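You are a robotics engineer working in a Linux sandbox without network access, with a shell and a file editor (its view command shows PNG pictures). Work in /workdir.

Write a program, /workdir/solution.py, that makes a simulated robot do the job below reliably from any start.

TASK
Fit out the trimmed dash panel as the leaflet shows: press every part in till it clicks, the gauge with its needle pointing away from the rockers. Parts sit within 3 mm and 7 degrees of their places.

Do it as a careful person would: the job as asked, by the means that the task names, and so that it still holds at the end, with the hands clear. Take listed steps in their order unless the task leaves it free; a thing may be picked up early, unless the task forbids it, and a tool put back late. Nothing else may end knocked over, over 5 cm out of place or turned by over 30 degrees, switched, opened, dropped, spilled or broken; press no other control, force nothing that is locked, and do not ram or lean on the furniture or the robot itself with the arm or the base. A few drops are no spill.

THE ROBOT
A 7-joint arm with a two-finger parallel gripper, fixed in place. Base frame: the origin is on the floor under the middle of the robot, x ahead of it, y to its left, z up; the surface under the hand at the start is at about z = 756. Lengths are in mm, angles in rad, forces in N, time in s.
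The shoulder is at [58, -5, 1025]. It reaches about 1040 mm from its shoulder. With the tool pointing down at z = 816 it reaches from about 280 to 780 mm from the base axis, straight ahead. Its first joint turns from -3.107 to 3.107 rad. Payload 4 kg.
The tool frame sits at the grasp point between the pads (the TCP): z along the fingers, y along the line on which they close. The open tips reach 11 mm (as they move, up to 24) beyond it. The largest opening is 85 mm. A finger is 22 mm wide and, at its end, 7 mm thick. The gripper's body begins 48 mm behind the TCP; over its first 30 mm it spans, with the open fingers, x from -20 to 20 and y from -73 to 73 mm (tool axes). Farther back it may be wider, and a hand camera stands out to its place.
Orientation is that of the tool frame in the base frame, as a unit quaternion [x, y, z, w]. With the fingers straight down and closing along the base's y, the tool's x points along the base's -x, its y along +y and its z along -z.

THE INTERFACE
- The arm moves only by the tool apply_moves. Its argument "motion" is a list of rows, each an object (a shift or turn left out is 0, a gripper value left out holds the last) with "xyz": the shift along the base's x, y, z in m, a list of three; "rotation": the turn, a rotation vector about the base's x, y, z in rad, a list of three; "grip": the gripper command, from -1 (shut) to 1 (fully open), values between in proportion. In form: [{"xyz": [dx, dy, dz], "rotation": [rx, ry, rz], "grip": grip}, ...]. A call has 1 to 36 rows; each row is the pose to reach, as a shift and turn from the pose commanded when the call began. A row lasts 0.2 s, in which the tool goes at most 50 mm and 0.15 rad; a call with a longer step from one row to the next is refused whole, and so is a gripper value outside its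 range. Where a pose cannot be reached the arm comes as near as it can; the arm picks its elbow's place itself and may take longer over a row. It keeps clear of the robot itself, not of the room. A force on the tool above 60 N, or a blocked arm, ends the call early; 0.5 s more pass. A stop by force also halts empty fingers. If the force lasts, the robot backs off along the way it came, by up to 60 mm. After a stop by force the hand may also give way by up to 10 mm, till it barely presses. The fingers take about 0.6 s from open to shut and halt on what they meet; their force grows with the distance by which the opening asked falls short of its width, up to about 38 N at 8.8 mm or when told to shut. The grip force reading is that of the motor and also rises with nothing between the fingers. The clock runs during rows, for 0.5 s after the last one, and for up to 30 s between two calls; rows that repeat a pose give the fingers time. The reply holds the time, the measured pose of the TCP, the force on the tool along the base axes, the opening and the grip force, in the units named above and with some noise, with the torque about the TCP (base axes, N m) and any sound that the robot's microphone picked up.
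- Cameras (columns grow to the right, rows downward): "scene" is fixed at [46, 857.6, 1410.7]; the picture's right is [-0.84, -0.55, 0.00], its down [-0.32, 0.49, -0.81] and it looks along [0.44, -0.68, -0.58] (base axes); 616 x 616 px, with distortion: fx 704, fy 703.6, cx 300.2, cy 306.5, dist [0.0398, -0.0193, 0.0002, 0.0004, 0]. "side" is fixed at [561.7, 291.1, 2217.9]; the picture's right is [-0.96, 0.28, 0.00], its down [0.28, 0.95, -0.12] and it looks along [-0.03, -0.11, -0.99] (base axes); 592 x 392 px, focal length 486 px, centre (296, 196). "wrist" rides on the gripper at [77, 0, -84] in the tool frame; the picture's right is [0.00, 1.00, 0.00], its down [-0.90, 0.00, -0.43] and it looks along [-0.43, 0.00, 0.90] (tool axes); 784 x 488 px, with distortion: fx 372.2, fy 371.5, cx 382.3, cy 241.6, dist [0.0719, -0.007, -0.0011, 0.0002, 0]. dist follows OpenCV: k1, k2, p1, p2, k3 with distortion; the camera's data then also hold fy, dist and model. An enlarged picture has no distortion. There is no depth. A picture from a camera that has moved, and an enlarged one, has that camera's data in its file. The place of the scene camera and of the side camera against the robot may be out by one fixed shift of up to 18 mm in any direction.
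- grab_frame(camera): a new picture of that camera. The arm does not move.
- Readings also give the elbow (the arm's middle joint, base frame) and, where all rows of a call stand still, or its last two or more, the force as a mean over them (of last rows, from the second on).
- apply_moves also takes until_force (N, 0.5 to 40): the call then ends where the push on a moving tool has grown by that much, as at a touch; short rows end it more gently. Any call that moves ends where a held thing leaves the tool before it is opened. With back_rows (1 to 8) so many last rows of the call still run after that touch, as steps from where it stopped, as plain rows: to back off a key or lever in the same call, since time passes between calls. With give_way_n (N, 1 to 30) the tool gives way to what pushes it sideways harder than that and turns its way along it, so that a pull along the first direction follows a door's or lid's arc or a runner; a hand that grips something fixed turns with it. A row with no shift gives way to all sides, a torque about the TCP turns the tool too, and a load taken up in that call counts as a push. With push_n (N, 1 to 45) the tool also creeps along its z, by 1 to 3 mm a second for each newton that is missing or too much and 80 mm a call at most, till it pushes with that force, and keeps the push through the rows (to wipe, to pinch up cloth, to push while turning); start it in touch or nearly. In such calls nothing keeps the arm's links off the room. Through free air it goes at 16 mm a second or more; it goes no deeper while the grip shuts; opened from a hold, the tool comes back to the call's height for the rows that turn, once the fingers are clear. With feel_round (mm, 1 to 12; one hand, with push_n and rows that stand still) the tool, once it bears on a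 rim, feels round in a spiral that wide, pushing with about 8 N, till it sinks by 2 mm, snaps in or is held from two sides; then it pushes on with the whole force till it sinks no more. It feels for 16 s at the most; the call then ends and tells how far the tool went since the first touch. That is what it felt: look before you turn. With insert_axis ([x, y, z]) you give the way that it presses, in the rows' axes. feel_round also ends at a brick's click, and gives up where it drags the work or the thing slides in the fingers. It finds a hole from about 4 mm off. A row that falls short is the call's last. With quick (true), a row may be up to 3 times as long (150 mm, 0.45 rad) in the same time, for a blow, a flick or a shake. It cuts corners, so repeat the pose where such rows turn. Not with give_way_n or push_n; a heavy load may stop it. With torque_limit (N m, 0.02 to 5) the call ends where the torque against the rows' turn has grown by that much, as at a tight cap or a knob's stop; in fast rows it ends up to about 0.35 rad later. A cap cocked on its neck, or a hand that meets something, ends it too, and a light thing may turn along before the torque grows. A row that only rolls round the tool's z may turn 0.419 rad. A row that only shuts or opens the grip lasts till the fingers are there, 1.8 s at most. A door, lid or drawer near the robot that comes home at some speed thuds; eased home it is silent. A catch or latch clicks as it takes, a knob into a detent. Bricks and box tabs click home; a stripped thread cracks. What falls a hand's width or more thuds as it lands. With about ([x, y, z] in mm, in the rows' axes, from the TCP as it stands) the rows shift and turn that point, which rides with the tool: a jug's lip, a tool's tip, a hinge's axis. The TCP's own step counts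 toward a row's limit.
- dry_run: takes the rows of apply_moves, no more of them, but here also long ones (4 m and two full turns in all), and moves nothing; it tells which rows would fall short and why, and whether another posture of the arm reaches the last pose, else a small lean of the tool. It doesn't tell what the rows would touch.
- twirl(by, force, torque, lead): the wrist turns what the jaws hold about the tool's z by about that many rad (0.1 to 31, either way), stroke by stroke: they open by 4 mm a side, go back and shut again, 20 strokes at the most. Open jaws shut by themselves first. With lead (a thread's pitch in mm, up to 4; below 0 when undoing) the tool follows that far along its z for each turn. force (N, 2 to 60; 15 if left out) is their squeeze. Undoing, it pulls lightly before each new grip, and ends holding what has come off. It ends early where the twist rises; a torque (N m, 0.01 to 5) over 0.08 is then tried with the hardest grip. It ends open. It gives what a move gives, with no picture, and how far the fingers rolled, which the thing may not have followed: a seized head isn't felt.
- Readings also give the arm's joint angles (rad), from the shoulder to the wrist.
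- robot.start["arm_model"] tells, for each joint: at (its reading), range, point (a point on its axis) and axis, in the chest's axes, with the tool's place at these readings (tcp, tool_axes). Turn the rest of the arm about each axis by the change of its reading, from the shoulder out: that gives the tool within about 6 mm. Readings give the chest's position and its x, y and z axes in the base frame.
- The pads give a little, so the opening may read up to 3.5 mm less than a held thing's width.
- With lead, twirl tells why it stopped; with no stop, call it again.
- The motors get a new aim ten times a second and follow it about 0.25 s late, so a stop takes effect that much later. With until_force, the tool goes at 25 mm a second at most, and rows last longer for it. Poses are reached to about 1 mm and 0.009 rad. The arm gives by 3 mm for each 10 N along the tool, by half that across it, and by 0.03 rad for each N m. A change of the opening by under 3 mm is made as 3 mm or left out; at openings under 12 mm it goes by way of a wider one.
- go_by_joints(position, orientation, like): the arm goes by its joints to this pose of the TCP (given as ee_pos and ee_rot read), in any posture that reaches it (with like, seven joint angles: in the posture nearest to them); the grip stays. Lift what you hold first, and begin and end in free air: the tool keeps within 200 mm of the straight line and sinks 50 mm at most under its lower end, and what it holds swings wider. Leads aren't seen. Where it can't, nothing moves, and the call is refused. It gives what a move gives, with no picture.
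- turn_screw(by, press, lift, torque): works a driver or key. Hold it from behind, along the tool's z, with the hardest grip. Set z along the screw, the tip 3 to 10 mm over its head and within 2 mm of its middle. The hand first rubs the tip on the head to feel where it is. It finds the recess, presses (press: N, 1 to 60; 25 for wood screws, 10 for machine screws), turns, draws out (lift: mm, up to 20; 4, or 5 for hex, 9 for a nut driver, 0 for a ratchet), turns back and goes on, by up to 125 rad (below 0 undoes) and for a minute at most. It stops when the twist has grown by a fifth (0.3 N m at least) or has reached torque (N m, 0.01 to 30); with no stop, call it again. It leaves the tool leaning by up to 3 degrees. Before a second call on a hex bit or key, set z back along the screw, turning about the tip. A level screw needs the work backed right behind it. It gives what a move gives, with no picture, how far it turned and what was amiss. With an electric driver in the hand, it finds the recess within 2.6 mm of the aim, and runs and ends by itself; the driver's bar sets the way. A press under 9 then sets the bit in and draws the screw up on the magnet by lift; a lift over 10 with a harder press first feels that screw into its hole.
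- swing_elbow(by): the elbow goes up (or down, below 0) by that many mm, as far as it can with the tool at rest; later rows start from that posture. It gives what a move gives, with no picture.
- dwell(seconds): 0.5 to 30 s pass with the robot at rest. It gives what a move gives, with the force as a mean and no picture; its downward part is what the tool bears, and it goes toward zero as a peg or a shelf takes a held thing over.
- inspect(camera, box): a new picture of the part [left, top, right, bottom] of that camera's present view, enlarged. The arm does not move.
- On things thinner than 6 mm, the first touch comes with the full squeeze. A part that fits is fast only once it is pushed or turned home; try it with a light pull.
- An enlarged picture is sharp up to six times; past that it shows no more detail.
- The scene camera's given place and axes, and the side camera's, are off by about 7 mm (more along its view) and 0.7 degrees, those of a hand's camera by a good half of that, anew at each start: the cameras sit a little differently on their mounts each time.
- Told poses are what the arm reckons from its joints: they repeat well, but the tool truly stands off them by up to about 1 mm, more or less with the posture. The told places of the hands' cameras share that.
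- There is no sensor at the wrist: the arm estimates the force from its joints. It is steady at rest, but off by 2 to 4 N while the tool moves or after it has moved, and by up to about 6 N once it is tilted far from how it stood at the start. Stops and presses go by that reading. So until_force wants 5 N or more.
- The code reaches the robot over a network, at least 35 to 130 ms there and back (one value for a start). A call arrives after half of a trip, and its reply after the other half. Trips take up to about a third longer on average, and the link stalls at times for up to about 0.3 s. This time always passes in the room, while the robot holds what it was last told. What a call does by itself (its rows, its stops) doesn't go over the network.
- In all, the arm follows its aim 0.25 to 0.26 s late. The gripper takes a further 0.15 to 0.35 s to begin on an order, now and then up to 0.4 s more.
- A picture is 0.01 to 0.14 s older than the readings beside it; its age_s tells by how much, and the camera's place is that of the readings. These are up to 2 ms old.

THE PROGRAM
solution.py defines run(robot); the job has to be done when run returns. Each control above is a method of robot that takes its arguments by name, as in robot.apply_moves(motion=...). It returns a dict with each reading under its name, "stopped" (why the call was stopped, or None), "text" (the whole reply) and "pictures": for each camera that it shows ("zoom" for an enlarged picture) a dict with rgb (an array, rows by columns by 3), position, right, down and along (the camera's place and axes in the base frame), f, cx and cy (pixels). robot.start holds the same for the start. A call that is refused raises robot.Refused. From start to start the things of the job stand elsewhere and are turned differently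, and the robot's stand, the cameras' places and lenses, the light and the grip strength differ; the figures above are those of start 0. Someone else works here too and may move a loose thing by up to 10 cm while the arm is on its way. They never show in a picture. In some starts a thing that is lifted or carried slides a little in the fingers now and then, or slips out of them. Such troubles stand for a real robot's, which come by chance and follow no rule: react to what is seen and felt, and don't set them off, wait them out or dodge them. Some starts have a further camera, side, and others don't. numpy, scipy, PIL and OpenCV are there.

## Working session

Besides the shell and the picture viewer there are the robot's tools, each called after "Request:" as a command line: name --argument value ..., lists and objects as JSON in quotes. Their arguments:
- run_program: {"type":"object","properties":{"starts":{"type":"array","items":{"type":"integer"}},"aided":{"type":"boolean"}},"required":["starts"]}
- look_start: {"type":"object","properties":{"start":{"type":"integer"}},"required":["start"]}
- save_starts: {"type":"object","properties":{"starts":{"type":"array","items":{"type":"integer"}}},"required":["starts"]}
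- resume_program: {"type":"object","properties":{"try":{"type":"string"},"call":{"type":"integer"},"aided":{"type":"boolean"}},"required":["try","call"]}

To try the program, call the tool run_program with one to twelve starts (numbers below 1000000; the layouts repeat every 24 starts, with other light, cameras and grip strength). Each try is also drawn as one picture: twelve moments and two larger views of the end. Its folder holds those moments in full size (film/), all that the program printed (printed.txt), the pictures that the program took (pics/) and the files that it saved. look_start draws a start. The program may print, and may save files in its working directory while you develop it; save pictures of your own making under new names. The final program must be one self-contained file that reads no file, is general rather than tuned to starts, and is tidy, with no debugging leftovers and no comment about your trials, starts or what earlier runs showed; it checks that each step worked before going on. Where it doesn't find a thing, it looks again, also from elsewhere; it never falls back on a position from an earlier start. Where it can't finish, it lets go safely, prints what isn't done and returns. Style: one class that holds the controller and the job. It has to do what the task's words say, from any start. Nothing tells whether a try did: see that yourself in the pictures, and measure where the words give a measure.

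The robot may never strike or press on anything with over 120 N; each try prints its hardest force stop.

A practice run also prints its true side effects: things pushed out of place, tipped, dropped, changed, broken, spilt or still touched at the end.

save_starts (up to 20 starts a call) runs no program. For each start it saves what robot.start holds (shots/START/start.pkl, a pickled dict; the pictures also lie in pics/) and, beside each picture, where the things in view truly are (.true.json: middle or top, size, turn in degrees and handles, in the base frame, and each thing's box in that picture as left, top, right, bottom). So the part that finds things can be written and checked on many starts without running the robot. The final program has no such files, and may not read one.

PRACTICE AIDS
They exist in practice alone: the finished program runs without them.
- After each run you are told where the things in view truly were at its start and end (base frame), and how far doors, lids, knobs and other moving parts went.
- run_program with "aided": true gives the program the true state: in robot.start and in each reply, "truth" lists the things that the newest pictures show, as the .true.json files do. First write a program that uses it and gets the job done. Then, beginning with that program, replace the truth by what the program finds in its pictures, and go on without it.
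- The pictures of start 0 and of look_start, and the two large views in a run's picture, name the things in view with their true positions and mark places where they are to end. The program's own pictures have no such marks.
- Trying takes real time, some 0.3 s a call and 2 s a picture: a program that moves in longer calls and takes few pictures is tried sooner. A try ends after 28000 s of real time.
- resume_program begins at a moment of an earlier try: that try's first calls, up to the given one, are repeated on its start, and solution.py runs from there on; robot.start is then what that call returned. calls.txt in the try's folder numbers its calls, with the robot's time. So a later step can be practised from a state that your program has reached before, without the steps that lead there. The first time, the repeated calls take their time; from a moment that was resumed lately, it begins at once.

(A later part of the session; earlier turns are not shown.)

```bash
cd /workdir && cat src/p5.py
```

```text
class DashFitter:
    """Holds the robot, what is known of the bench, and the job. A move that fails raises RuntimeError."""

    def __init__(self, robot):
        self.robot = robot
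        self.clicked = False
        self.note(robot.start)
        self.aim = self.tool
        joints = np.array(robot.start['arm_model']['point'])
        self.shoulder = np.add(robot.start['chest position'], [*joints[0, :2], joints[1, 2]])
        self.mount = pose(turn([0, -CAMERA_PITCH, 0]) @ turn(np.pi / 2 * UP), CAMERA_PLACE)
        self.told_mount = self.mount
        self.panel = None
        self.leaflet = None
        self.loose = []
        self.seated = []
        self.held = None
        self.last_seen = None
        self.upset = False

    # ------------------------------------------------------------ moving

    def note(self, reply):
        self.reply = reply
        self.tool = pose(Rotation.from_quat(reply['ee_rot']).as_matrix(), reply['ee_pos'])
        self.opening = reply['gripper_width']
        for sound in re.findall('snap|pop', reply.get('heard', '')):
            self.clicked = sound == 'snap'

    def follow(self, path, opening=None, **options):
        """Pass through these poses, one to a row; tells whether nothing stopped the tool."""
        grip = {} if opening is None else {'grip': float(np.clip(2 * opening / FULL_OPENING - 1, -1, 1))}
        for rows in np.array_split(path, -(-len(path) // 36)):
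            shifts, turns = (rows[:, :3, 3] - self.aim[:3, 3]) / 1000, turn_between(self.aim, rows)
            self.note(self.robot.apply_moves(
                motion=[{'xyz': shift.tolist(), 'rotation': rotation.tolist(), **grip}
                        for shift, rotation in zip(shifts, turns)], **options))
            self.aim = self.tool if self.reply['stopped'] else rows[-1]
            if self.reply['stopped']:
                return False
        return True

    def line(self, goal, step=30.0):
        """A straight path from the pose aimed at to a goal."""
        shift, rotation = goal[:3, 3] - self.aim[:3, 3], turn_between(self.aim, goal)
        count = int(max(norm(shift) / step, norm(rotation) / 0.12)) + 1
        shares = np.arange(1, count + 1)[:, None] / count
        return pose(turn(shares * rotation) @ self.aim[:3, :3], self.aim[:3, 3] + shares * shift)

    def set_opening(self, opening):
        self.follow(self.aim[None], opening)

    def obstacles(self, without=None):
        """Blocks for the bench, the leaflet and all the parts known, but for one."""
        parts = [part_block(part) for part in self.loose + self.seated if part is not without]
        return bench_blocks(self.panel) + self.leaflet + parts

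    def body(self, opening=None):
        """Points on the hand and on what it holds, in the tool's frame."""
        points = hand_points(self.opening if opening is None else opening)
        if self.held is None:
            return points
        return np.r_[points, carry(self.held.pose, SHAPES[self.held.kind].rings[1:HEAD + 1, ::4].reshape(-1, 3))]

    def bearing(self, positions):
        return np.arctan2(positions[..., 1] - self.shoulder[1], positions[..., 0] - self.shoulder[0])

    def bowed_path(self, goal, bow):
        """A path to a goal that bows aside; the wrist turns the way round that avoids its stop."""
        ends = np.array([self.aim, goal])
        headings, leans = tool_angles(ends)
        rolls = wrap(headings - self.bearing(ends[:, :3, 3]))
        shares = np.linspace(0, 1, 120)
        positions = (ends[0, :3, 3] + np.outer(shares, ends[1, :3, 3] - ends[0, :3, 3])
                     + np.outer(4 * shares * (1 - shares), bow))
        axes = tool_axes(self.bearing(positions) + np.interp(shares, (0, 1), rolls),
                         np.interp(shares, (0, 1), leans))
        turns = Rotation.from_matrix(axes[1:] @ np.swapaxes(axes[:-1], 1, 2)).magnitude()
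        rows = np.cumsum(np.maximum(norm(np.diff(positions, axis=0), axis=1) / 36, turns / 0.105))
        count = int(rows[-1]) + 1
        chosen = np.searchsorted(rows, np.arange(1, count) * rows[-1] / count) + 1
        return np.r_[pose(axes[chosen], positions[chosen]), goal[None]]

    def route(self, goal, opening):
        """The straightest path to a goal that stays in reach and clear of everything, or None."""
        blocks, body = self.obstacles(), self.body(max(self.opening, opening or 0))
        needed = min(14, clearance(np.array([self.aim, goal]), body, blocks).min() - 1.5)
        outward = unit((self.aim[:3, 3] + goal[:3, 3] - 2 * self.shoulder) * [1, 1, 0])
        bows = grid((0, -40, 40, -100, 100, -180, 180), (0, 25, 60, 130, 220))
        for out, rise in sorted(bows, key=norm):
            path = self.bowed_path(goal, out * outward + rise * UP)
            if (arm_joints(path, self.shoulder, slack=0.12)[1].all()
                    and clearance(path, body, blocks).min() >= needed):
                return path
        return None

    def travel(self, goal, opening=None):
        """Go to a goal through free air, if need be by way of the resting pose."""
        for _ in range(3):
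            path = self.route(goal, opening)
            if path is None:
                path = self.route(self.resting_pose(), opening)
            if path is None or not self.follow(np.r_[path, path[-1:]], opening):
                raise RuntimeError(self.reply['stopped'] or 'no clear way')
            if norm(self.tool[:3, 3] - self.aim[:3, 3]) > 4 or norm(turn_between(self.tool, self.aim)) > 0.04:
                self.aim = self.tool
            if np.allclose(self.aim, goal):
                return
        raise RuntimeError('the arm did not get there')

    def resting_pose(self):
        """High up between the robot and the panel."""
        heading = self.bearing(self.panel[:3, 3])
        position = self.shoulder + 400 * np.array([np.cos(heading), np.sin(heading), 0])
        return pose(tool_axes(heading, 0.25), [*position[:2], self.panel[2, 3] + 270])

    def unwind(self):
        """Bring the arm into its elbow-up posture at the resting pose."""
        goal = self.resting_pose()
        try:
            self.note(self.robot.go_by_joints(
                position=goal[:3, 3].tolist(),
                orientation=Rotation.from_matrix(goal[:3, :3]).as_quat().tolist(),
                like=arm_joints(goal[None], self.shoulder)[0][0].tolist()))
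            self.aim = self.tool if self.reply['stopped'] else goal
        except self.robot.Refused:
            roll = -self.reply['joint angles'][6]
            self.follow(self.line(pose(self.aim[:3, :3], goal[:3, 3])))
            for _ in range(2):
                self.follow(self.line(pose(turn(roll / 2 * UP) @ self.aim[:3, :3], goal[:3, 3])))
            self.follow(self.line(goal))

    def choose(self, tools, costs, body, blocks, least, wanted):
        """Index of the cheapest tool pose that is in reach and clear; a tight one costs more."""
        costs = np.where(arm_joints(tools, self.shoulder)[1], costs, np.inf)
        best, lowest = None, np.inf
        for batch in np.array_split(np.argsort(costs), len(costs) // 24 + 1):
            if costs[batch[0]] >= lowest:
                break
            gaps = clearance(tools[batch], body, blocks)
            totals = np.where(gaps < least, np.inf, costs[batch] + np.maximum(1 - gaps / wanted, 0))
            if totals.min() < lowest:
                best, lowest = batch[totals.argmin()], totals.min()
        return best, lowest

    # ------------------------------------------------------------ looking

    def snapshot(self, box=None):
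        """A view from the wrist camera, or of a box in it enlarged, with the fingers marked."""
        if box is None:
            picture = self.robot.grab_frame(camera='wrist')['pictures']['wrist']
        else:
            picture = self.robot.inspect(camera='wrist', box=box)['pictures']['zoom']
        view = make_view(picture)
        view.tool = pose(view.camera[:3, :3] @ self.told_mount[:3, :3].T, self.tool[:3, 3])
        view.camera = view.tool @ self.mount
        for piece in finger_pieces(self.opening):
            fill(view.cover, project(view, carry(view.tool, piece)), 255, view.focal[0] / 130)
        return view

    def zoom_on(self, points, margin):
        """An enlarged view of these points and a margin around them."""
        whole = make_view(self.robot.start['pictures']['wrist'], self.tool @ self.mount)
        pixels = project(whole, points)
        low, high = pixels.min(0), pixels.max(0)
        share = np.clip(max((high - low + 2 * margin * scale_at(whole, points[0])) / whole.size), 0.2, 1)
        corner = np.clip((low + high - share * whole.size) / 2, 0, (1 - share) * whole.size)
        return self.snapshot(np.r_[corner, corner + share * whole.size].astype(int).tolist())

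    def look_at(self, point, distance, heading, lean=0.3):
        """A view of a point from about this distance, heading and lean, as far as there is room."""
        sight = self.mount[:3, :3] @ unit(np.array([0, -0.14, 1]))
        turns, leans, scales = grid(np.radians(np.arange(-180, 180, 10)), np.arange(0, 0.95, 0.1), (1, 0.8, 1.2)).T
        axes = tool_axes(heading + turns, leans)
        offsets = self.mount[:3, 3] + np.outer(scales * distance, sight)
        tools = pose(axes, point - np.einsum('nij,nj->ni', axes, offsets))
        costs = 0.5 * abs(turns) + abs(leans - lean) + 2 * abs(scales - 1)
        best, _ = self.choose(tools, costs, self.body(FULL_OPENING), self.obstacles(), 20, 30)
        if best is None:
            raise RuntimeError('no room to look')
        self.travel(tools[best], None if self.held else FULL_OPENING)
        return self.snapshot()

    # ------------------------------------------------------------ the panel

    def sight_panel(self):
        """Find the panel roughly, in the pictures of all cameras."""
        middle = [self.shoulder[0] + 340, self.shoulder[1], USUAL_PANEL_HEIGHT]
        for attempt in range(4):
            for camera in self.robot.start['pictures']:
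                picture = (self.robot.grab_frame(camera=camera) if attempt else self.robot.start)['pictures'][camera]
                score, panel = match_panel(make_view(picture), middle, 500, np.radians(np.arange(0, 360, 4)), 5)
                if score > 0.7:
                    self.panel = panel
                    return
            aside = level(self.shoulder, (0.5, -1.0, 0.5, 0)[attempt]) @ level(-self.shoulder)
            self.follow(self.line(aside @ shifted(self.aim, 20 * UP)))
        raise RuntimeError('the panel was not found')

    def calibrate(self):
        """Measure the panel's pose, and how the camera sits on the hand, from several sides."""
        sightings, outward = [], self.bearing(self.panel[:3, 3])
        freedoms = [shift_along(axis, 3) for axis in np.eye(3)] + [turn_about(axis, 0.015) for axis in np.eye(3)]
        for side, lean in ((0, 0.45), (-1.7, 0.1), (0, 0), (1.7, 0.1), (0.9, 0.3), (-0.9, 0.3)):
            view = self.look_at(self.panel[:3, 3], 220, outward + side, lean)
            yaws = yaw_of(self.panel) + np.radians(np.arange(-6, 7, 1.5))
            panel, share = fit_holes(view, match_panel(view, self.panel[:3, 3], 60, yaws, 2.5)[1], STEPS, freedoms)
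            if share > 0.5:
                sightings.append((view, panel))
                self.panel = level(panel[:3, 3], yaw_of(panel))
            if len(sightings) == 4:
                break
        if len(sightings) < 3:
            raise RuntimeError('the panel could not be measured')
        self.panel, self.mount = solve_mount(sightings, self.panel, self.mount)
        self.panel, self.mount = solve_mount(sightings, self.panel, self.mount, self.feel_panel())

    def feel_panel(self):
        """The height of the panel's face by a light touch between two holes, or None."""
        face = pose(tool_axes(self.bearing(self.panel[:3, 3]) + 0.5, 0),
                    carry(self.panel, (-48, 30, tip_depth(0))))
        self.travel(shifted(face, 35 * UP), 0)
        self.follow(self.line(shifted(face, 9 * UP)))
        touched = not self.follow(self.line(shifted(face, -9 * UP), 2), until_force=6)
        height = self.tool[2, 3] - tip_depth(0)
        self.follow(self.line(shifted(face, 35 * UP)))
        return height if touched else None
```

```bash
cd /workdir && cat src/p6.py
```

```text
    # ------------------------------------------------------------ the parts on the bench

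    def needed(self):
        """The kinds of the parts still to be fitted, one for each."""
        return [kind for kind, _, _ in STEPS[len(self.seated):]]

    def on_table(self, part):
        return part.support < self.panel[2, 3] - TABLE_DEPTH + 3

    def forget(self, part):
        self.loose = [other for other in self.loose if other is not part]

    def cover_fitted(self, view):
        for part in self.seated:
            cover_part(view, SHAPES[part.kind], part.pose)

    def observe(self, view):
        """Bring the list of loose parts up to date with a view; returns the parts found in it."""
        def overlap(first, second):
            widths = SHAPES[first.kind].halves[HEAD, 0] + SHAPES[second.kind].halves[HEAD, 0]
            return norm((waist_of(first) - waist_of(second))[:2]) < 0.75 * widths

        def gone(part):
            head = carry(part.pose, SHAPES[part.kind].waist + (SHAPES[part.kind].rings[HEAD] * [0.6, 0.6, 0]))
            pixels = project(view, head)[None]
            return (in_sight(view, head).all() and sample(view.bare, pixels).mean() > 0.8
                    and sample(view.support, pixels).max() < part.support + 20)

        self.cover_fitted(view)
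        weigh_paints(view, self.panel, self.leaflet)
        found = [part for part in find_parts(view, sorted(set(self.needed())), self.upset)
                 if self.on_table(part) or self.upset and part.kind == self.needed()[0]]
        self.loose = [old for old in self.loose if not gone(old) and not any(
            overlap(old, new) and new.seen > min(old.seen, 0.9) for new in found)]
        found = [new for new in found if not any(overlap(old, new) for old in self.loose)]
        self.loose += found
        return found

    def view_bench(self, x, y, aside=0.0):
        """A view from high above a place given in the panel's frame."""
        return self.look_at(carry(self.panel, (x, y, -35)), 380, yaw_of(self.panel) + np.pi / 2 + aside)

    def survey(self):
        """Look the bench over for the leaflet and the parts."""
        views = [self.view_bench(x, y) for x, y in SURVEY]
        for view in views:
            weigh_paints(view, self.panel, self.leaflet)
        score, foot = match_leaflet(views, self.panel)
        self.leaflet = leaflet_blocks(foot, LEAFLET_WIDTH / 2 + 10) if score > 1.0 else self.leaflet
        for view in views:
            self.observe(view)

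    def search(self):
        """Views in which to find a missing part: where it was last seen, then all over, from several sides."""
        place = self.last_seen
        for aside in (0, 1.6, -1.6):
            yield self.look_at(place, 300, self.bearing(place) + aside, 0.1)
        for aside in (0, 1.2, -1.2):
            for x, y in SURVEY + FAR_SURVEY:
                yield self.view_bench(x, y, aside)

    def examine(self, part, heading, lean):
        """Look closely at a loose part; returns what stands in its place, measured, or None."""
        place = waist_of(part)
        view = self.look_at(place, 175, heading, lean)
        self.forget(part)
        for self.upset in sorted({self.upset, True}):
            found = [new for new in self.observe(view) if norm(waist_of(new) - place) < 45 and new.blob.any()]
            if found:
                nearest = min(found, key=lambda new: norm(waist_of(new) - place))
                self.forget(nearest)
                part = measure_part(view, nearest.blob, sorted(set(self.needed()))) or nearest
                self.loose.append(part)
                return part if part is not nearest else None
        return None

    def locate(self, step):
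        """Find a loose part for a step and measure it, or return None."""
        kind, search, doubts = step[0], self.search(), []

        def doubted(part):
            return sum(norm(waist_of(part) - place) < 20 for place in doubts)

        while len(doubts) < 30:
            parts = sorted((part for part in self.loose if part.kind == kind and doubted(part) < 3),
                           key=lambda part: (self.on_table(part), doubted(part), -min(part.seen * part.quality, 0.45)))
            if not parts:
                view, self.upset = next(search, None), True
                if view is None:
                    break
                self.observe(view)
                continue
            plans = ((part, self.plan_grasp(part, step)) for part in parts)
            part, grasp = next((plan for plan in plans if plan[1]), (parts[0], None))
            self.last_seen, looks = waist_of(part), doubted(part)
            heading, lean = tool_angles(grasp.tool) if grasp else (self.bearing(self.last_seen), 0)
            part = self.examine(part, heading + (0, 1.6, -1.6)[looks], lean)
            if part and part.kind == kind and part.seen > 0.8 and part.share > (0.55, 0.48, 0.4)[looks]:
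                return part
            doubts.append(self.last_seen)
        return None

    def confirm(self, part):
        """Look at a measured part once more, from where the hand is now, and correct its pose."""
        shape, view = SHAPES[part.kind], self.snapshot()
        self.cover_fitted(view)
        freedoms = loose_freedoms(shape, part.pose, 0.8, 0.03) + [shift_along(part.sight, 4)]
        frame, share = fit_part(view, shape, part.pose, freedoms)
        if share < min(0.42, 0.7 * part.share):
            self.forget(part)
            raise RuntimeError(f'the {part.kind} is no longer where it was')
        near_fixture = block_distances(waist_of(part), bench_blocks(self.panel)[1:])[0].min() < 20
        lowest = max(carry(frame, shape.corners)[:, 2].min(), self.panel[2, 3] - TABLE_DEPTH)
        if near_fixture and abs(lowest - part.support) > 4:
            part.support = lowest
        part.pose = settle(view, shape, frame, part.support)

    # ------------------------------------------------------------ picking up

    def seat_of(self, step, panel=None):
        """The pose of a step's part when it is home."""
        kind, x, y = step
        return (self.panel if panel is None else panel) @ level((x, y, -SHAPES[kind].stem_length))

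    def plan_grasp(self, part, step):
        """A deep grasp with the hand as nearly along the part as reach and room allow.

        It takes the head and leaves the stem's end free, or takes the stem of a part on its head.
        """
        shape, axis = SHAPES[part.kind], part.pose[:3, 2]
        ring, middle = (STEM, (shape.stem_length - 8.4) * UP) if axis[2] < -0.8 else (HEAD, shape.waist)
        if abs(axis[2]) < 0.95:
            headings = np.arctan2(axis[1], axis[0]) + np.array([0, np.pi])
        elif shape.square:
            headings = yaw_of(part.pose) + np.arange(4) * np.pi / 2
        else:
            headings = tool_angles(self.aim)[0] + np.radians(np.arange(0, 360, 10))
        bites = (1.5, 4, 6, 8.5) if ring == HEAD else (1.5, 4)
        heading, lean, bite, aside = grid(headings, np.arange(-10, 11) * 0.1, bites, (-6, 0, 6)).T
        axes = tool_axes(heading, lean)
        lengthwise = shape.square & (abs(axes[:, :, 1] @ part.pose[:3, 1]) > 0.7)
        widths = 2 * shape.halves[ring, lengthwise.astype(int)]
        contact = np.c_[aside, 0 * aside, tip_depth(widths) - bite]
        tools = pose(axes, carry(part.pose, middle) - np.einsum('nij,nj->ni', axes, contact))

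        # The part's axis in tool axes, and how far the fingertips reach past the contact either way along it.
        across, _, along = (axis @ axes).T
        slant = np.arccos(np.clip(-along, -1, 1))
        toward_foot, toward_top = (11 * abs(across) + side * (aside * across - bite * along) for side in (1, -1))
        costs = (1.5 * slant + 0.07 * (8.5 - bite) + 0.02 * abs(aside) + 0.15 * (shape.square & ~lengthwise)
                 + 0.1 * abs(wrap(heading - self.bearing(tools[:, :3, 3])))
                 + 0.05 * abs(wrap(heading - tool_angles(self.aim)[0])))
        if ring == HEAD:
            costs += np.interp(middle[2] - toward_foot, (4.5, 5, 7), (0.8, 0.3, 0))
        else:
            costs[toward_top > 7.5] = np.inf
        if axis[2] > 0.95 and (shape.square or part.kind == 'gauge'):
            seats = self.seat_of(step) @ level((0, 0, 0), np.array([0, np.pi][:1 + shape.square]))
            costs += 0.5 * ~np.any([arm_joints(seat @ inv(part.pose) @ tools, self.shoulder)[1] for seat in seats], 0)
        costs[~arm_joints(shifted(tools, 85 * UP), self.shoulder, slack=0.05)[1]] = np.inf

        plans = []
        for width in np.unique(widths):
            for gap in (5, 2.5):
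                body = np.r_[hand_points(width + 2 * gap), hand_points(width)[:30]]
                best, cost = self.choose(tools, np.where(widths == width, costs, np.inf), body,
                                         self.obstacles(part), 0.7, 5)
                plans.append((cost + 0.3 * (gap < 5), best, width + 2 * gap))
        cost, best, opening = min(plans, key=lambda plan: plan[0])
        return None if best is None else SimpleNamespace(tool=tools[best], width=widths[best], opening=opening)

    def grasp(self, part, step):
        """Close the fingers on a measured part, after a last look from just above it."""
        for _ in range(3):
            grasp, planned = self.plan_grasp(part, step), part.pose
            if grasp is None:
                raise RuntimeError(f'no room to grasp the {part.kind}')
            lowest = carry(grasp.tool, hand_points(grasp.opening))[:, 2].min()
            top = carry(part.pose, SHAPES[part.kind].corners)[:, 2].max()
            self.travel(shifted(grasp.tool, (top + 10 - lowest) * UP), grasp.opening)
            if abs(self.opening - grasp.opening) > 2:
                self.set_opening(grasp.opening)
            self.confirm(part)
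            goal = part.pose @ inv(planned) @ grasp.tool
            if norm((goal - grasp.tool)[:3, 3]) < 2:
                break
        if not self.follow(self.line(goal, 4), until_force=7):
            raise RuntimeError(f'the fingers met something beside the {part.kind}')
        self.set_opening(0)
        self.forget(part)
        if not -4 < self.opening - grasp.width < 2:
            self.set_opening(max(grasp.opening, self.opening + 6))
            raise RuntimeError(f'the fingers did not close on the {part.kind}')
        self.loose = [other for other in self.loose if self.on_table(other)]
        self.held = SimpleNamespace(kind=part.kind, pose=inv(self.tool) @ part.pose, width=grasp.width)
        self.held.pose[1, 3] -= waist_of(self.held)[1]

    def check_hold(self):
        if not -4 < self.opening - self.held.width < 2:
            raise RuntimeError(f'the {self.held.kind} has slipped')

    def rise(self, height):
        self.follow(self.line(shifted(self.aim, height * UP), 15))

    def release(self):
        """Open the fingers a little and rise clear."""
        self.last_seen, self.held = carry(self.tool, waist_of(self.held)), None
        self.set_opening(max(self.opening + 6, 14))
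        self.rise(40)

    def measure_hold(self, also=np.zeros((0, 3))):
        """See how the part lies in the fingers; returns the enlarged view, which also shows these points."""
        shape = SHAPES[self.held.kind]
        view = self.zoom_on(np.r_[carry(self.tool @ self.held.pose, shape.corners), also], 10)
        ahead, closing, _ = view.tool[:3, :3].T
        frame, fits = view.tool @ self.held.pose, []
        for slide, doubt in ((0, 1), (3, 3)):
            freedoms = [shift_along(np.cross(closing, UP), doubt), shift_along(closing, 0.5),
                        shift_along(UP, 0.3 + slide), turn_about(closing, 0.04 * doubt)]
            freedoms += [turn_about(frame[:3, 2], 0.02)] * shape.square
            fitted, share = fit_part(view, shape, shifted(frame, -slide * UP), freedoms, covered=False)
            fits.append((share - 0.02 * slide, fitted))
        share, fitted = max(fits, key=lambda fit: fit[0])
        if share > 0.35:
            self.held.pose = inv(view.tool) @ with_needle(view, shape, fitted)
        cover_part(view, shape, view.tool @ self.held.pose)
        return view

    # ------------------------------------------------------------ putting in

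    def plan_entry(self, step, panel):
        """The tool's pose with the held part as deep in its hole as the hand can bring it, or None."""
        shape, seat = SHAPES[step[0]], self.seat_of(step, panel)
        spins = np.radians(np.arange(0, 360, 180 if shape.square else 10))
        if shape.kind != 'gauge' and not shape.square:
            spins = spins + tool_angles(self.aim)[0] - tool_angles(seat @ inv(self.held.pose))[0]
        free = carry(inv(self.held.pose), hand_points(self.held.width)[:30])[:, 2].min()
        deepest = min(free - 1, shape.stem_length - 2)
        if deepest < 3.5 or self.held.pose[2, 2] > -0.6:
            return None
        spin, depth = grid(spins, np.arange(deepest, 3.4, -1.5)).T
        tools = seat @ level(np.outer(shape.stem_length - depth, UP), spin) @ inv(self.held.pose)
        headings = tool_angles(tools)[0]
        costs = (0.1 * abs(wrap(headings - self.bearing(seat[:3, 3])))
                 + 0.12 * abs(wrap(headings - tool_angles(self.aim)[0]))
                 + np.interp(depth, (3.5, 7, 20), (1.2, 0.4, 0)) + 2 * (shape.kind == 'gauge') * (spin > 0))
        blocks = self.leaflet + [part_block(part) for part in self.loose + self.seated]
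        blocks.append(block(self.panel, 0, 0, 160, 95, -4))
        best, _ = self.choose(tools, costs, hand_points(self.held.width + 6), blocks, -1, 4)
        return None if best is None else tools[best]

    def insert(self, step):
        """Bring the held part over its hole and lower it in; tells whether it is in."""
        for attempt in range(3):
            panel, goal = self.panel, self.plan_entry(step, self.panel)
            for _ in range(3):
                if goal is None:
                    return False
                hover = self.over_hole(goal, panel, 30 + 0.4 * SHAPES[step[0]].halves[HEAD, 0])
                self.travel(hover)
                self.check_hold()
                view = self.measure_hold(carry(self.panel, hole_corners(step)))
                self.cover_fitted(view)
                freedoms = [shift_along(axis, size) for axis, size in zip(np.eye(3), (1.5, 1.5, 0.3))]
                seen, share = fit_holes(view, self.panel, STEPS[len(self.seated):], freedoms)
                panel = seen if share > 0.45 else self.panel
                goal = self.plan_entry(step, panel)
                if goal is not None and norm(turn_between(hover, goal)) < 0.3:
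                    if self.enter(goal, panel, 3 + attempt):
                        return True
                    break
        return False

    def over_hole(self, goal, panel, gap):
        """A tool pose moved up till the held part's foot is this far over the panel."""
        return shifted(goal, (panel[2, 3] + gap - (goal @ self.held.pose)[2, 3]) * UP)

    def enter(self, goal, panel, spiral):
        """Lower the held part into its hole, feeling round if it meets the rim; tells whether it is in."""
        above, rim = self.over_hole(goal, panel, 3.5), self.over_hole(goal, panel, 0)[2, 3]
        self.follow(self.line(above, 12))
        for _ in range(2):
            error = above[:3, 3] - self.tool[:3, 3]
            if norm(error[:2]) > 0.45:
                self.follow(self.line(shifted(self.aim, error)))
        self.check_hold()
        self.follow(self.line(shifted(self.aim, (goal[2, 3] - self.tool[2, 3]) * UP), 2.2), until_force=6)
        entered = rim - min(0.6 * (rim - goal[2, 3]), 5)
        if self.tool[2, 3] > entered:
            self.check_hold()
            self.follow(np.array([self.aim] * 2), push_n=9, feel_round=spiral, insert_axis=[0, 0, -1])
            self.aim = self.tool
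        self.check_hold()
        if self.tool[2, 3] < entered:
            return True
        self.rise(25)
        return False

    def part_in_hole(self, step):
        """Look at a step's hole; returns the part if it stands in there."""
        shape, seat = SHAPES[step[0]], self.seat_of(step)
        view = self.look_at(carry(seat, shape.waist), 165, self.bearing(seat[:3, 3]), 0)
        self.cover_fitted(view)
        freedoms = [shift_along(axis, 1.3) for axis in np.eye(3)] + [turn_about(UP, 0.02)] * shape.square
        frame, share = fit_part(view, shape, shifted(seat, UP), freedoms)
        if share < 0.42:
            return None
        return SimpleNamespace(kind=shape.kind, pose=with_needle(view, shape, frame), share=share,
                               support=frame[2, 3], sight=np.zeros(3))

    def align_needle(self, step):
        """Turn the gauge in its hole till its needle points away from the rockers."""
        for _ in range(5):
            gauge = self.part_in_hole(step)
            if gauge is None:
                raise RuntimeError('the gauge is not in its hole')
            middle, error = gauge.pose[:3, 3], wrap(yaw_of(self.panel) - yaw_of(gauge.pose))
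            if abs(error) < 0.05:
                return
            self.grasp(gauge, step)
            goals = level(middle, error * np.linspace(1, 0, 13)) @ level(-middle) @ shifted(self.aim, 2 * UP)
            self.follow(self.line(goals[arm_joints(goals, self.shoulder, slack=0.12)[1].argmax()]))
            self.release()
        raise RuntimeError('the needle could not be turned right')

    def press(self, step, leeway):
        """Touch a part in its hole with the shut fingers; if it stands low enough, push till it clicks."""
        shape = SHAPES[step[0]]
        top = carry(self.seat_of(step), (0, 0, shape.height + tip_depth(0)))
        turns = np.radians(np.arange(-180, 180, 15))
        tools = pose(tool_axes(tool_angles(self.aim)[0] + turns, 0), top)
        best, _ = self.choose(tools, 0.1 * abs(turns), hand_points(0), self.obstacles(), 0, 5)
        if best is None:
            raise RuntimeError(f'no room to press on the {shape.kind}')
        self.travel(shifted(tools[best], (shape.stem_length + 8) * UP), 0)
        if self.opening > 3:
            self.set_opening(0)
        self.follow(self.line(shifted(tools[best], -7 * UP), 3.5), until_force=6)
        touch = self.tool[2, 3]
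        if not -3.5 < touch - top[2] < leeway:
            raise RuntimeError(f'the {shape.kind} does not stand in its hole')
        for force in (18, 25, 32, 39):
            if not self.clicked:
                depth = self.aim[2, 3] - min(touch, self.tool[2, 3] + 1) + force / PUSH_STIFFNESS
                self.follow(self.line(shifted(self.aim, -depth * UP), 3.5))
        self.follow(self.line(shifted(tools[best], 35 * UP), 15))
        if not self.clicked:
            raise RuntimeError(f'the {shape.kind} did not click')

    def set_down(self):
        """Put the held part down on a free spot: upright if the hand can lean so far, else on its side."""
        shape = SHAPES[self.held.kind]
        spots = carry(self.panel, grid(np.arange(-500, 501, 25), np.arange(-100, 251, 25), [-TABLE_DEPTH]))
        room = block_distances(spots, self.obstacles()[1:])[0].min(1)
        merit = (np.minimum(room, 90) - 0.2 * abs(norm(spots[:, :2] - self.shoulder[:2], axis=1) - 550)
                 - 0.03 * norm(spots - self.tool[:3, 3], axis=1))
        spots = spots[np.argsort(-merit)[:16]]
        self.measure_hold()
        axis = self.held.pose[:3, 2]
        slant = np.arctan2(-axis[0], -axis[2])
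        number, heading, tilt = grid(range(len(spots)), np.radians(np.arange(0, 360, 20)), (0, 1.35, 1.55, 1.75)).T
        lean = np.sign(slant) * tilt - slant
        frames = pose(tool_axes(heading, lean)) @ self.held.pose
        lowest = np.minimum(carry(frames, shape.corners)[..., 2].min(1),
                            carry(pose(tool_axes(heading, lean)), hand_points(self.held.width)[:30])[..., 2].min(1))
        offsets = np.c_[carry(frames, shape.waist[None])[:, 0, :2], lowest]
        tools = pose(tool_axes(heading, lean), spots[number.astype(int)] - offsets)
        costs = 0.03 * number + 2 * tilt + 0.5 * abs(lean) + 0.1 * abs(wrap(heading - self.bearing(tools[:, :3, 3])))
        costs[(abs(lean) > 1.05) | ~arm_joints(shifted(tools, 60 * UP), self.shoulder)[1]] = np.inf
        best, _ = self.choose(shifted(tools, 4 * UP), costs, hand_points(self.held.width + 8), self.obstacles(), 2, 4)
        if best is None:
            raise RuntimeError(f'no place to put the {shape.kind} down')
        self.travel(shifted(tools[best], 45 * UP))
        self.check_hold()
        self.lower_and_release(50)

    def lower_and_release(self, most):
        """Go down till the held part touches, and let go of it there."""
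        self.follow(self.line(shifted(self.aim, -most * UP), 3), until_force=5)
        self.release()

    # ------------------------------------------------------------ the job

    def recover(self):
        """After trouble: rise, put down what is still held, and see what lies there now."""
        self.last_seen = np.r_[self.tool[:2, 3], self.panel[2, 3] - 30] if self.held else self.last_seen
        self.upset, self.aim = True, self.tool
        self.rise(30)
        if self.held and self.opening > 5:
            self.held.width = self.opening
            try:
                self.set_down()
            except RuntimeError:
                if self.opening > 5:
                    self.lower_and_release(300)
        self.held = None

    def fetch(self, step):
        """Pick up a part for a step and leave it standing in its hole."""
        part = self.locate(step)
        if part is None:
            raise LookupError(f'no {step[0]} was found')
        self.grasp(part, step)
        self.rise(45)
        self.check_hold()
        if not self.insert(step):
            raise RuntimeError(f'the {part.kind} must be grasped anew')
        self.release()

    def fit(self, step):
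        """Carry out one step of the leaflet."""
        kind, missed = step[0], 0
        self.clicked = self.upset = False
        for attempt in range(14):
            try:
                in_hole = attempt > 0 and missed < 2 and self.part_in_hole(step)
                if not in_hole:
                    if attempt:
                        self.observe(next(self.search()))
                    missed = 0
                    self.fetch(step)
                missed += 1
                if kind == 'gauge':
                    self.align_needle(step)
                self.press(step, SHAPES[kind].stem_length + 3 if in_hole else 4.5)
                self.seated.append(SimpleNamespace(kind=kind, pose=self.seat_of(step)))
                return
            except RuntimeError as trouble:
                print(f'{kind}: {trouble}')
                self.recover()
        raise RuntimeError(f'the {kind} could not be fitted')

    def run(self):
        try:
            self.sight_panel()
            self.leaflet = leaflet_blocks(self.panel @ level((0, 115, -TABLE_DEPTH)), 330)
            self.unwind()
            self.calibrate()
            self.survey()
            self.last_seen = self.panel[:3, 3]
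            for step in STEPS:
                self.fit(step)
            self.travel(self.resting_pose(), FULL_OPENING)
            print('All parts are in.')
        except (RuntimeError, LookupError) as trouble:
            print(f'Stopped: {trouble}. Not fitted: {", ".join(self.needed())}.')


def run(robot):
    DashFitter(robot).run()
```

```bash
cd /workdir && cat src/dev.py src/x1.py src/x2.py && cat ed.py dv.py lg.py ev.py rp.py t6.py t4.py && ls runs | tail -20 && nproc
```

```text
import pickle, inspect, time, traceback
np.set_printoptions(suppress=True, precision=2, linewidth=200)
class Rec:
    def __init__(s, robot): s.r=robot; s.start=robot.start; s.Refused=robot.Refused; s.log=[]; s.last=None
    def __getattr__(s, name):
        def call(**kw):
            try: r=getattr(s.r,name)(**kw)
            except s.Refused as e: s.log.append((name,kw,str(e))); print('REFUSED',name,e); raise
            s.log.append((name,kw,r)); s.last=r; return r
        return call
class Dev(DashFitter):
    views=[]
    def snapshot(s, box=None):
        v=DashFitter.snapshot(s,box)
        s.views.append(dict(call=len(s.robot.log),tag=[f.function for f in inspect.stack()[1:4]],pic=list(s.robot.last['pictures'].values())[0],tool=v.tool,opening=s.opening,mount=s.mount,panel=s.panel,leaflet=s.leaflet,
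            seated=[(p.kind,p.pose) for p in s.seated],loose=[(p.kind,p.pose) for p in s.loose],held=s.held and (s.held.kind,s.held.pose),truth=s.robot.last.get('truth')))
        return v
def dev(robot,job):
    r=Rec(robot); f=Dev(r); t=time.process_time()
    try: job(f)
    except Exception: traceback.print_exc(file=__import__('sys').stdout)
    print('cpu',round(time.process_time()-t,1),'calls',len(r.log),'t',f.reply['t'])
    pickle.dump(dict(views=f.views,log=r.log,start=robot.start,mount=f.mount,panel=f.panel),open('log.pkl','wb'))
def job(f):
    f.sight_panel(); c=f.panel; f.unwind(); f.calibrate()
    d=inv(f.told_mount)@f.mount
    print(c[:3,3],f.panel[:3,3],np.degrees([yaw_of(c),yaw_of(f.panel)]),d[:3,3],1000*turn_between(np.eye(4),d),f.reply['joint angles'])
    for u,v in ((330,-110),(330,130),(-330,130),(-330,-110)):
        f.look_at(carry(f.panel,(u,v,-35)),380,yaw_of(f.panel)+np.pi/2)
def run(robot): dev(robot,job)
import os,builtins
TR=open('trace.txt','w') if 'runs' in os.getcwd() else None
class Dev2(Dev):
    tr=[]
    def fit(s,step):
        s.tr=[]; t=s.reply['t']; s.odd=False; c=len(s.robot.log)
        try: Dev.fit(s,step)
        finally:
            print(step[0],'#%d %.0fs'%(c,s.reply['t']-t),*s.tr,file=TR,flush=True)
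            if s.odd: print('>',step[0],'#%d %.0fs'%(c,s.reply['t']-t),*[x for x in s.tr if x[0] not in 'hpecl'])
    def follow(s,path,opening=None,**o):
        ok=Dev.follow(s,path,opening,**o); r=s.reply
        if 'feel_round' in o: s.tr.append('F' if 'sank' in (r['stopped'] or '') else 'F[%s]'%(r['stopped'] or '')[:90])
        elif not ok and 'until_force' not in o: s.tr.append('STOP#%d[%s]'%(len(s.robot.log),r['stopped'][18:44]))
        if r.get('heard'): s.tr.append('%s@%.0f'%(r['heard'],r['contact_force'][2]))
        return ok
    def examine(s,*a):
        p=Dev.examine(s,*a); s.tr.append('x-' if p is None else 'x%.2f'%p.share+('' if p.pose[2,2]>.95 else '!%.1f'%p.pose[2,2])+('' if p.kind==s.needed()[0] else p.kind)+('' if s.on_table(p) else '^')); return p
    def confirm(s,part):
        b=waist_of(part); Dev.confirm(s,part); s.tr.append('c(%.1f %.1f %.1f)'%tuple(s.tool[:3,:3].T@(waist_of(part)-b)))
    def grasp(s,part,step):
        Dev.grasp(s,part,step); s.tr.append('l%.1f,w%.1f,b%.1f'%(tool_angles(s.aim)[1],s.opening-s.held.width,tip_depth(s.opening)-waist_of(s.held)[2]))
    def measure_hold(s,*a):
        b=s.held.pose; v=Dev.measure_hold(s,*a); w=SHAPES[s.held.kind].waist; d=carry(s.held.pose,w)-carry(b,w)
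        s.tr.append('h(%.1f %.1f %.1f %.0f)'%(*d,np.degrees(np.arcsin(np.cross(b[:3,2],s.held.pose[:3,2])[1])))); return v
    def enter(s,goal,panel,sp):
        s.tr.append('p(%.1f %.1f %.1f)'%tuple((panel-s.panel)[:3,3])); r=Dev.enter(s,goal,panel,sp)
        e=(inv(goal)@s.tool)[:3,3]; s.tr.append('e(%.1f %.1f)'%tuple(e[:2])+('' if r else 'OUT')); return r
    def part_in_hole(s,step):
        p=Dev.part_in_hole(s,step); s.tr.append('H-' if p is None else 'H%.2f'%p.share+('/%.0f'%np.degrees(wrap(yaw_of(p.pose)-yaw_of(s.panel))))*(p.kind=='gauge')); return p
    def set_down(s):
        s.tr.append('DOWN#%d'%len(s.robot.log)); return Dev.set_down(s)
    def search(s):
        for v in Dev.search(s): s.tr.append('S'); s.odd=True; yield v
    def recover(s):
        s.odd=True; s.tr.append('R#%d[%s]'%(len(s.robot.log),s.why)); return Dev.recover(s)
Job=Dev2
def run(robot):
    global print
    r=Rec(robot); f=Job(r); t=time.process_time()
    def print(*a,**k):
        if len(a)==1 and re.match(r'[a-z ]+: ',str(a[0])): f.why=a[0].split(': ',1)[1].replace('the ','').replace(a[0].split(':')[0],'').strip()[:26]
        else: builtins.print(*a,**k)
    try: f.run()
    except Exception: traceback.print_exc(file=__import__('sys').stdout)
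    print('cpu',round(time.process_time()-t,1),'calls',len(r.log),'t',f.reply['t'],'feels',sum('feel_round' in kw for n,kw,_ in r.log))
    pickle.dump(dict(views=f.views,log=r.log,start=robot.start,mount=f.mount,panel=f.panel),open('log.pkl','wb'))
def sub(f,a,b):
    f='/workdir/src/'+f+'.py' if '.' not in f else f
    s=open(f).read(); assert s.count(a)==1,(f,s.count(a),a); open(f,'w').write(s.replace(a,b))
def between(f,a,b,new):
    f='/workdir/src/'+f+'.py' if '.' not in f else f
    s=open(f).read(); assert s.count(a)==1,(f,s.count(a),a); i=s.index(a); j=s.index(b,i+len(a)) if b else len(s); open(f,'w').write(s[:i]+new+s[j:])
from core import *
import pickle,time,glob,sys
from mont import mont
np.set_printoptions(suppress=True,precision=2,linewidth=200)
def load(name): return pickle.load(open(glob.glob(f'/workdir/runs/{name}*')[0]+'/log.pkl','rb'))
def V(l,mount=None):
    v=make_view(l['pic'],l['tool']@(l['mount'] if mount is None else mount)); v.tool=l['tool']
    for pc in finger_pieces(l['opening']): fill(v.cover,project(v,carry(v.tool,pc)),255,v.focal[0]/130)
    return v
def bgr(v,k=1): return cv2.resize(v.rgb[...,::-1].astype(np.uint8),None,fx=k,fy=k,interpolation=cv2.INTER_CUBIC)
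def dots(im,v,pts,col=(0,255,0),k=1,r=0):
    for q in project(v,pts):
        if abs(q).max()<5000: cv2.circle(im,tuple(int(x) for x in np.round((q+.5)*k-.5)),r,col,-1)
    return im
def dpart(im,v,kind,F,col=(0,255,0),k=1,r=0): return dots(im,v,carry(F,part_edges(SHAPES[kind],carry(inv(F),v.camera[:3,3]))[0]),col,k,r)
def kind_of(n):
    for k in ('vent','gauge','horn','port','grommet','clip'):
        if k in n.split(): return k
    return n.split()[0]+' '+n.split()[-1]
from dv import *
def show(L,a,b):
    for i in range(a,min(b,len(L['log']))):
        n,kw,r=L['log'][i]
        if isinstance(r,str): print(i+1,n,'REFUSED',r); continue
        if n in('grab_frame','inspect'): print(i+1,n); continue
        m=kw.get('motion',[{}]); o={k:v for k,v in kw.items() if k!='motion'} if n=='apply_moves' else ''
        T=pose(Rotation.from_quat(r['ee_rot']).as_matrix(),r['ee_pos'])
        print(i+1,n[:5],len(m),np.round(np.array(m[-1].get('xyz',[0,0,0]))*1000,1),'g%.1f'%((m[-1]['grip']+1)*42.5) if 'grip' in m[-1] else '',o,'t%.1f'%r['t'],np.array(r['ee_pos']),'hl',np.array(tool_angles(T)),'F',np.array(r['contact_force']),'w',r['gripper_width'],r['grip_force'],r.get('heard',''),(r['stopped'] or '')[:50])
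if __name__=='__main__':
    L=load(sys.argv[1]); show(L,int(sys.argv[2])-1,int(sys.argv[3]))
from lg import *
def events(L):
    prev={}; out=[]
    for i,(n,kw,r) in enumerate(L['log']):
        if isinstance(r,str) or 'ee_pos' not in r: continue
        cur={}
        for t in r.get('truth',[]): cur.setdefault(t['name'],[]).append(t)
        tool=np.array(r['ee_pos'])
        for name,ts in cur.items():
            if name in prev and len(prev[name][0])==len(ts):
                for a,b in zip(prev[name][0],ts):
                    pa,pb=np.array(a['centre']),np.array(b['centre'])
                    inhand=norm(pb-tool)<45 and r['gripper_width']>5 and r['grip_force']>10
                    if not inhand and (norm(pa-pb)>4 or abs(a['tilt']-b['tilt'])>10):
                        out.append(f"  #{prev[name][1]+1}->{i+1} {name} {pa} t{a['tilt']} y{a['yaw']:.0f} -> {pb} t{b['tilt']} y{b['yaw']:.0f} d{norm((pa-pb)[:2]):.0f} tool {tool} w{r['gripper_width']} {r.get('heard','')}")
            prev[name]=(ts,i)
    return out
if __name__=='__main__':
    for d in sorted(glob.glob(f'runs/{sys.argv[1]}*')):
        print(d); print('\n'.join(events(pickle.load(open(d+'/log.pkl','rb')))[:14]))
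from lg import *
class Fake:
    class Refused(Exception): pass
    def __init__(s,L): s.start=L['start']
def state(L,i):
    l=L['views'][i]; f=DashFitter(Fake(L))
    f.panel,f.mount,f.leaflet=l['panel'],l['mount'],l['leaflet']
    mk=lambda k,p: SimpleNamespace(kind=k,pose=p,seen=1,quality=1,support=f.panel[2,3]-50)
    f.seated=[mk(*x) for x in l['seated']]; f.loose=[mk(*x) for x in l['loose']]
    f.tool=f.aim=l['tool']; f.opening=l['opening']
    if l['held']: f.held=SimpleNamespace(kind=l['held'][0],pose=l['held'][1],width=l['opening'])
    return f
def vat(L,call): return min(range(len(L['views'])),key=lambda i: abs(L['views'][i]['call']-call))
from rp import *
L=load(sys.argv[1])
for i,l in enumerate(L['views']):
    if l['tag'][1] not in('locate','examine'): continue
    f=state(L,i); step=STEPS[len(f.seated)]
    v=V(l); t=time.time(); found=f.observe(v); t1=time.time()
    p=min([q for q in found if q.kind==step[0]],key=lambda q:norm(project(v,waist_of(q))-(382,190))); f.forget(p)
    m=measure_part(v,p.blob,sorted(set(f.needed()))); t2=time.time()
    g=f.plan_grasp(m,step); t3=time.time()
    f.held=SimpleNamespace(kind=m.kind,pose=inv(g.tool)@m.pose,width=g.width)
    e=f.plan_entry(step,f.panel)
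    print(step[0],m.kind,waist_of(m),'%.2f'%m.share,m.pose[2,2].round(1),np.array(tool_angles(g.tool)),waist_of(f.held),g.width,'depth %.1f'%(f.panel[2,3]-(e@f.held.pose)[2,3]),np.array([t1-t,t2-t1,t3-t2,time.time()-t3]))
from dv import *
ims=[]; tipped=len(sys.argv)>1
for n in ('010_start0','010_start25'):
    L=load(n); P=L['panel']; vs=[V(l,L['mount']) for l in L['views'][4:]]; t=time.time()
    for v in vs: weigh_paints(v,P,leaflet_blocks(P@level((0,115,-50)),330))
    sc,F=match_leaflet(vs,P); print(sc,(inv(P)@F)[:3,3],np.degrees(yaw_of(inv(P)@F)),time.time()-t)
    T=L['start']['truth']
    for v in vs:
        t=time.time(); weigh_paints(v,P,leaflet_blocks(F,LEAFLET_WIDTH/2+8)); parts=find_parts(v,SHAPES,tipped); print('view',round(time.time()-t,2)); im=bgr(v); o=[]
        im[view_bad:=(v.bare<.3)&(v.cover==0),0]=255
        for p in parts:
            e=min([norm(np.array(t['centre'][:2])-p.pose[:2,3]) for t in T if kind_of(t['name'])==p.kind]+[99])
            o.append(f"{p.kind}{'' if p.pose[2,2]>.9 else '!'} q{p.quality:.2f} s{p.seen:.1f} e{e:.1f}"); dpart(im,v,p.kind,p.pose)
        print('; '.join(o)); dots(im,v,carry(F,grid(np.linspace(-210,210,60),[0],[0])),(0,0,255),r=1); ims.append(im)
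cv2.imwrite('tmp/a.png',mont([ims[i] for i in (1,2,5,7)],2))
006_start0
007_start0
008_start0
009_start0
010_start0
010_start25
011_start0
012_start1
012_start2
012_start3
012_start4
012_start5
012_start6
012_start7
012_start8
013_start0
013_start2
013_start3
013_start4
013_start6
2
```

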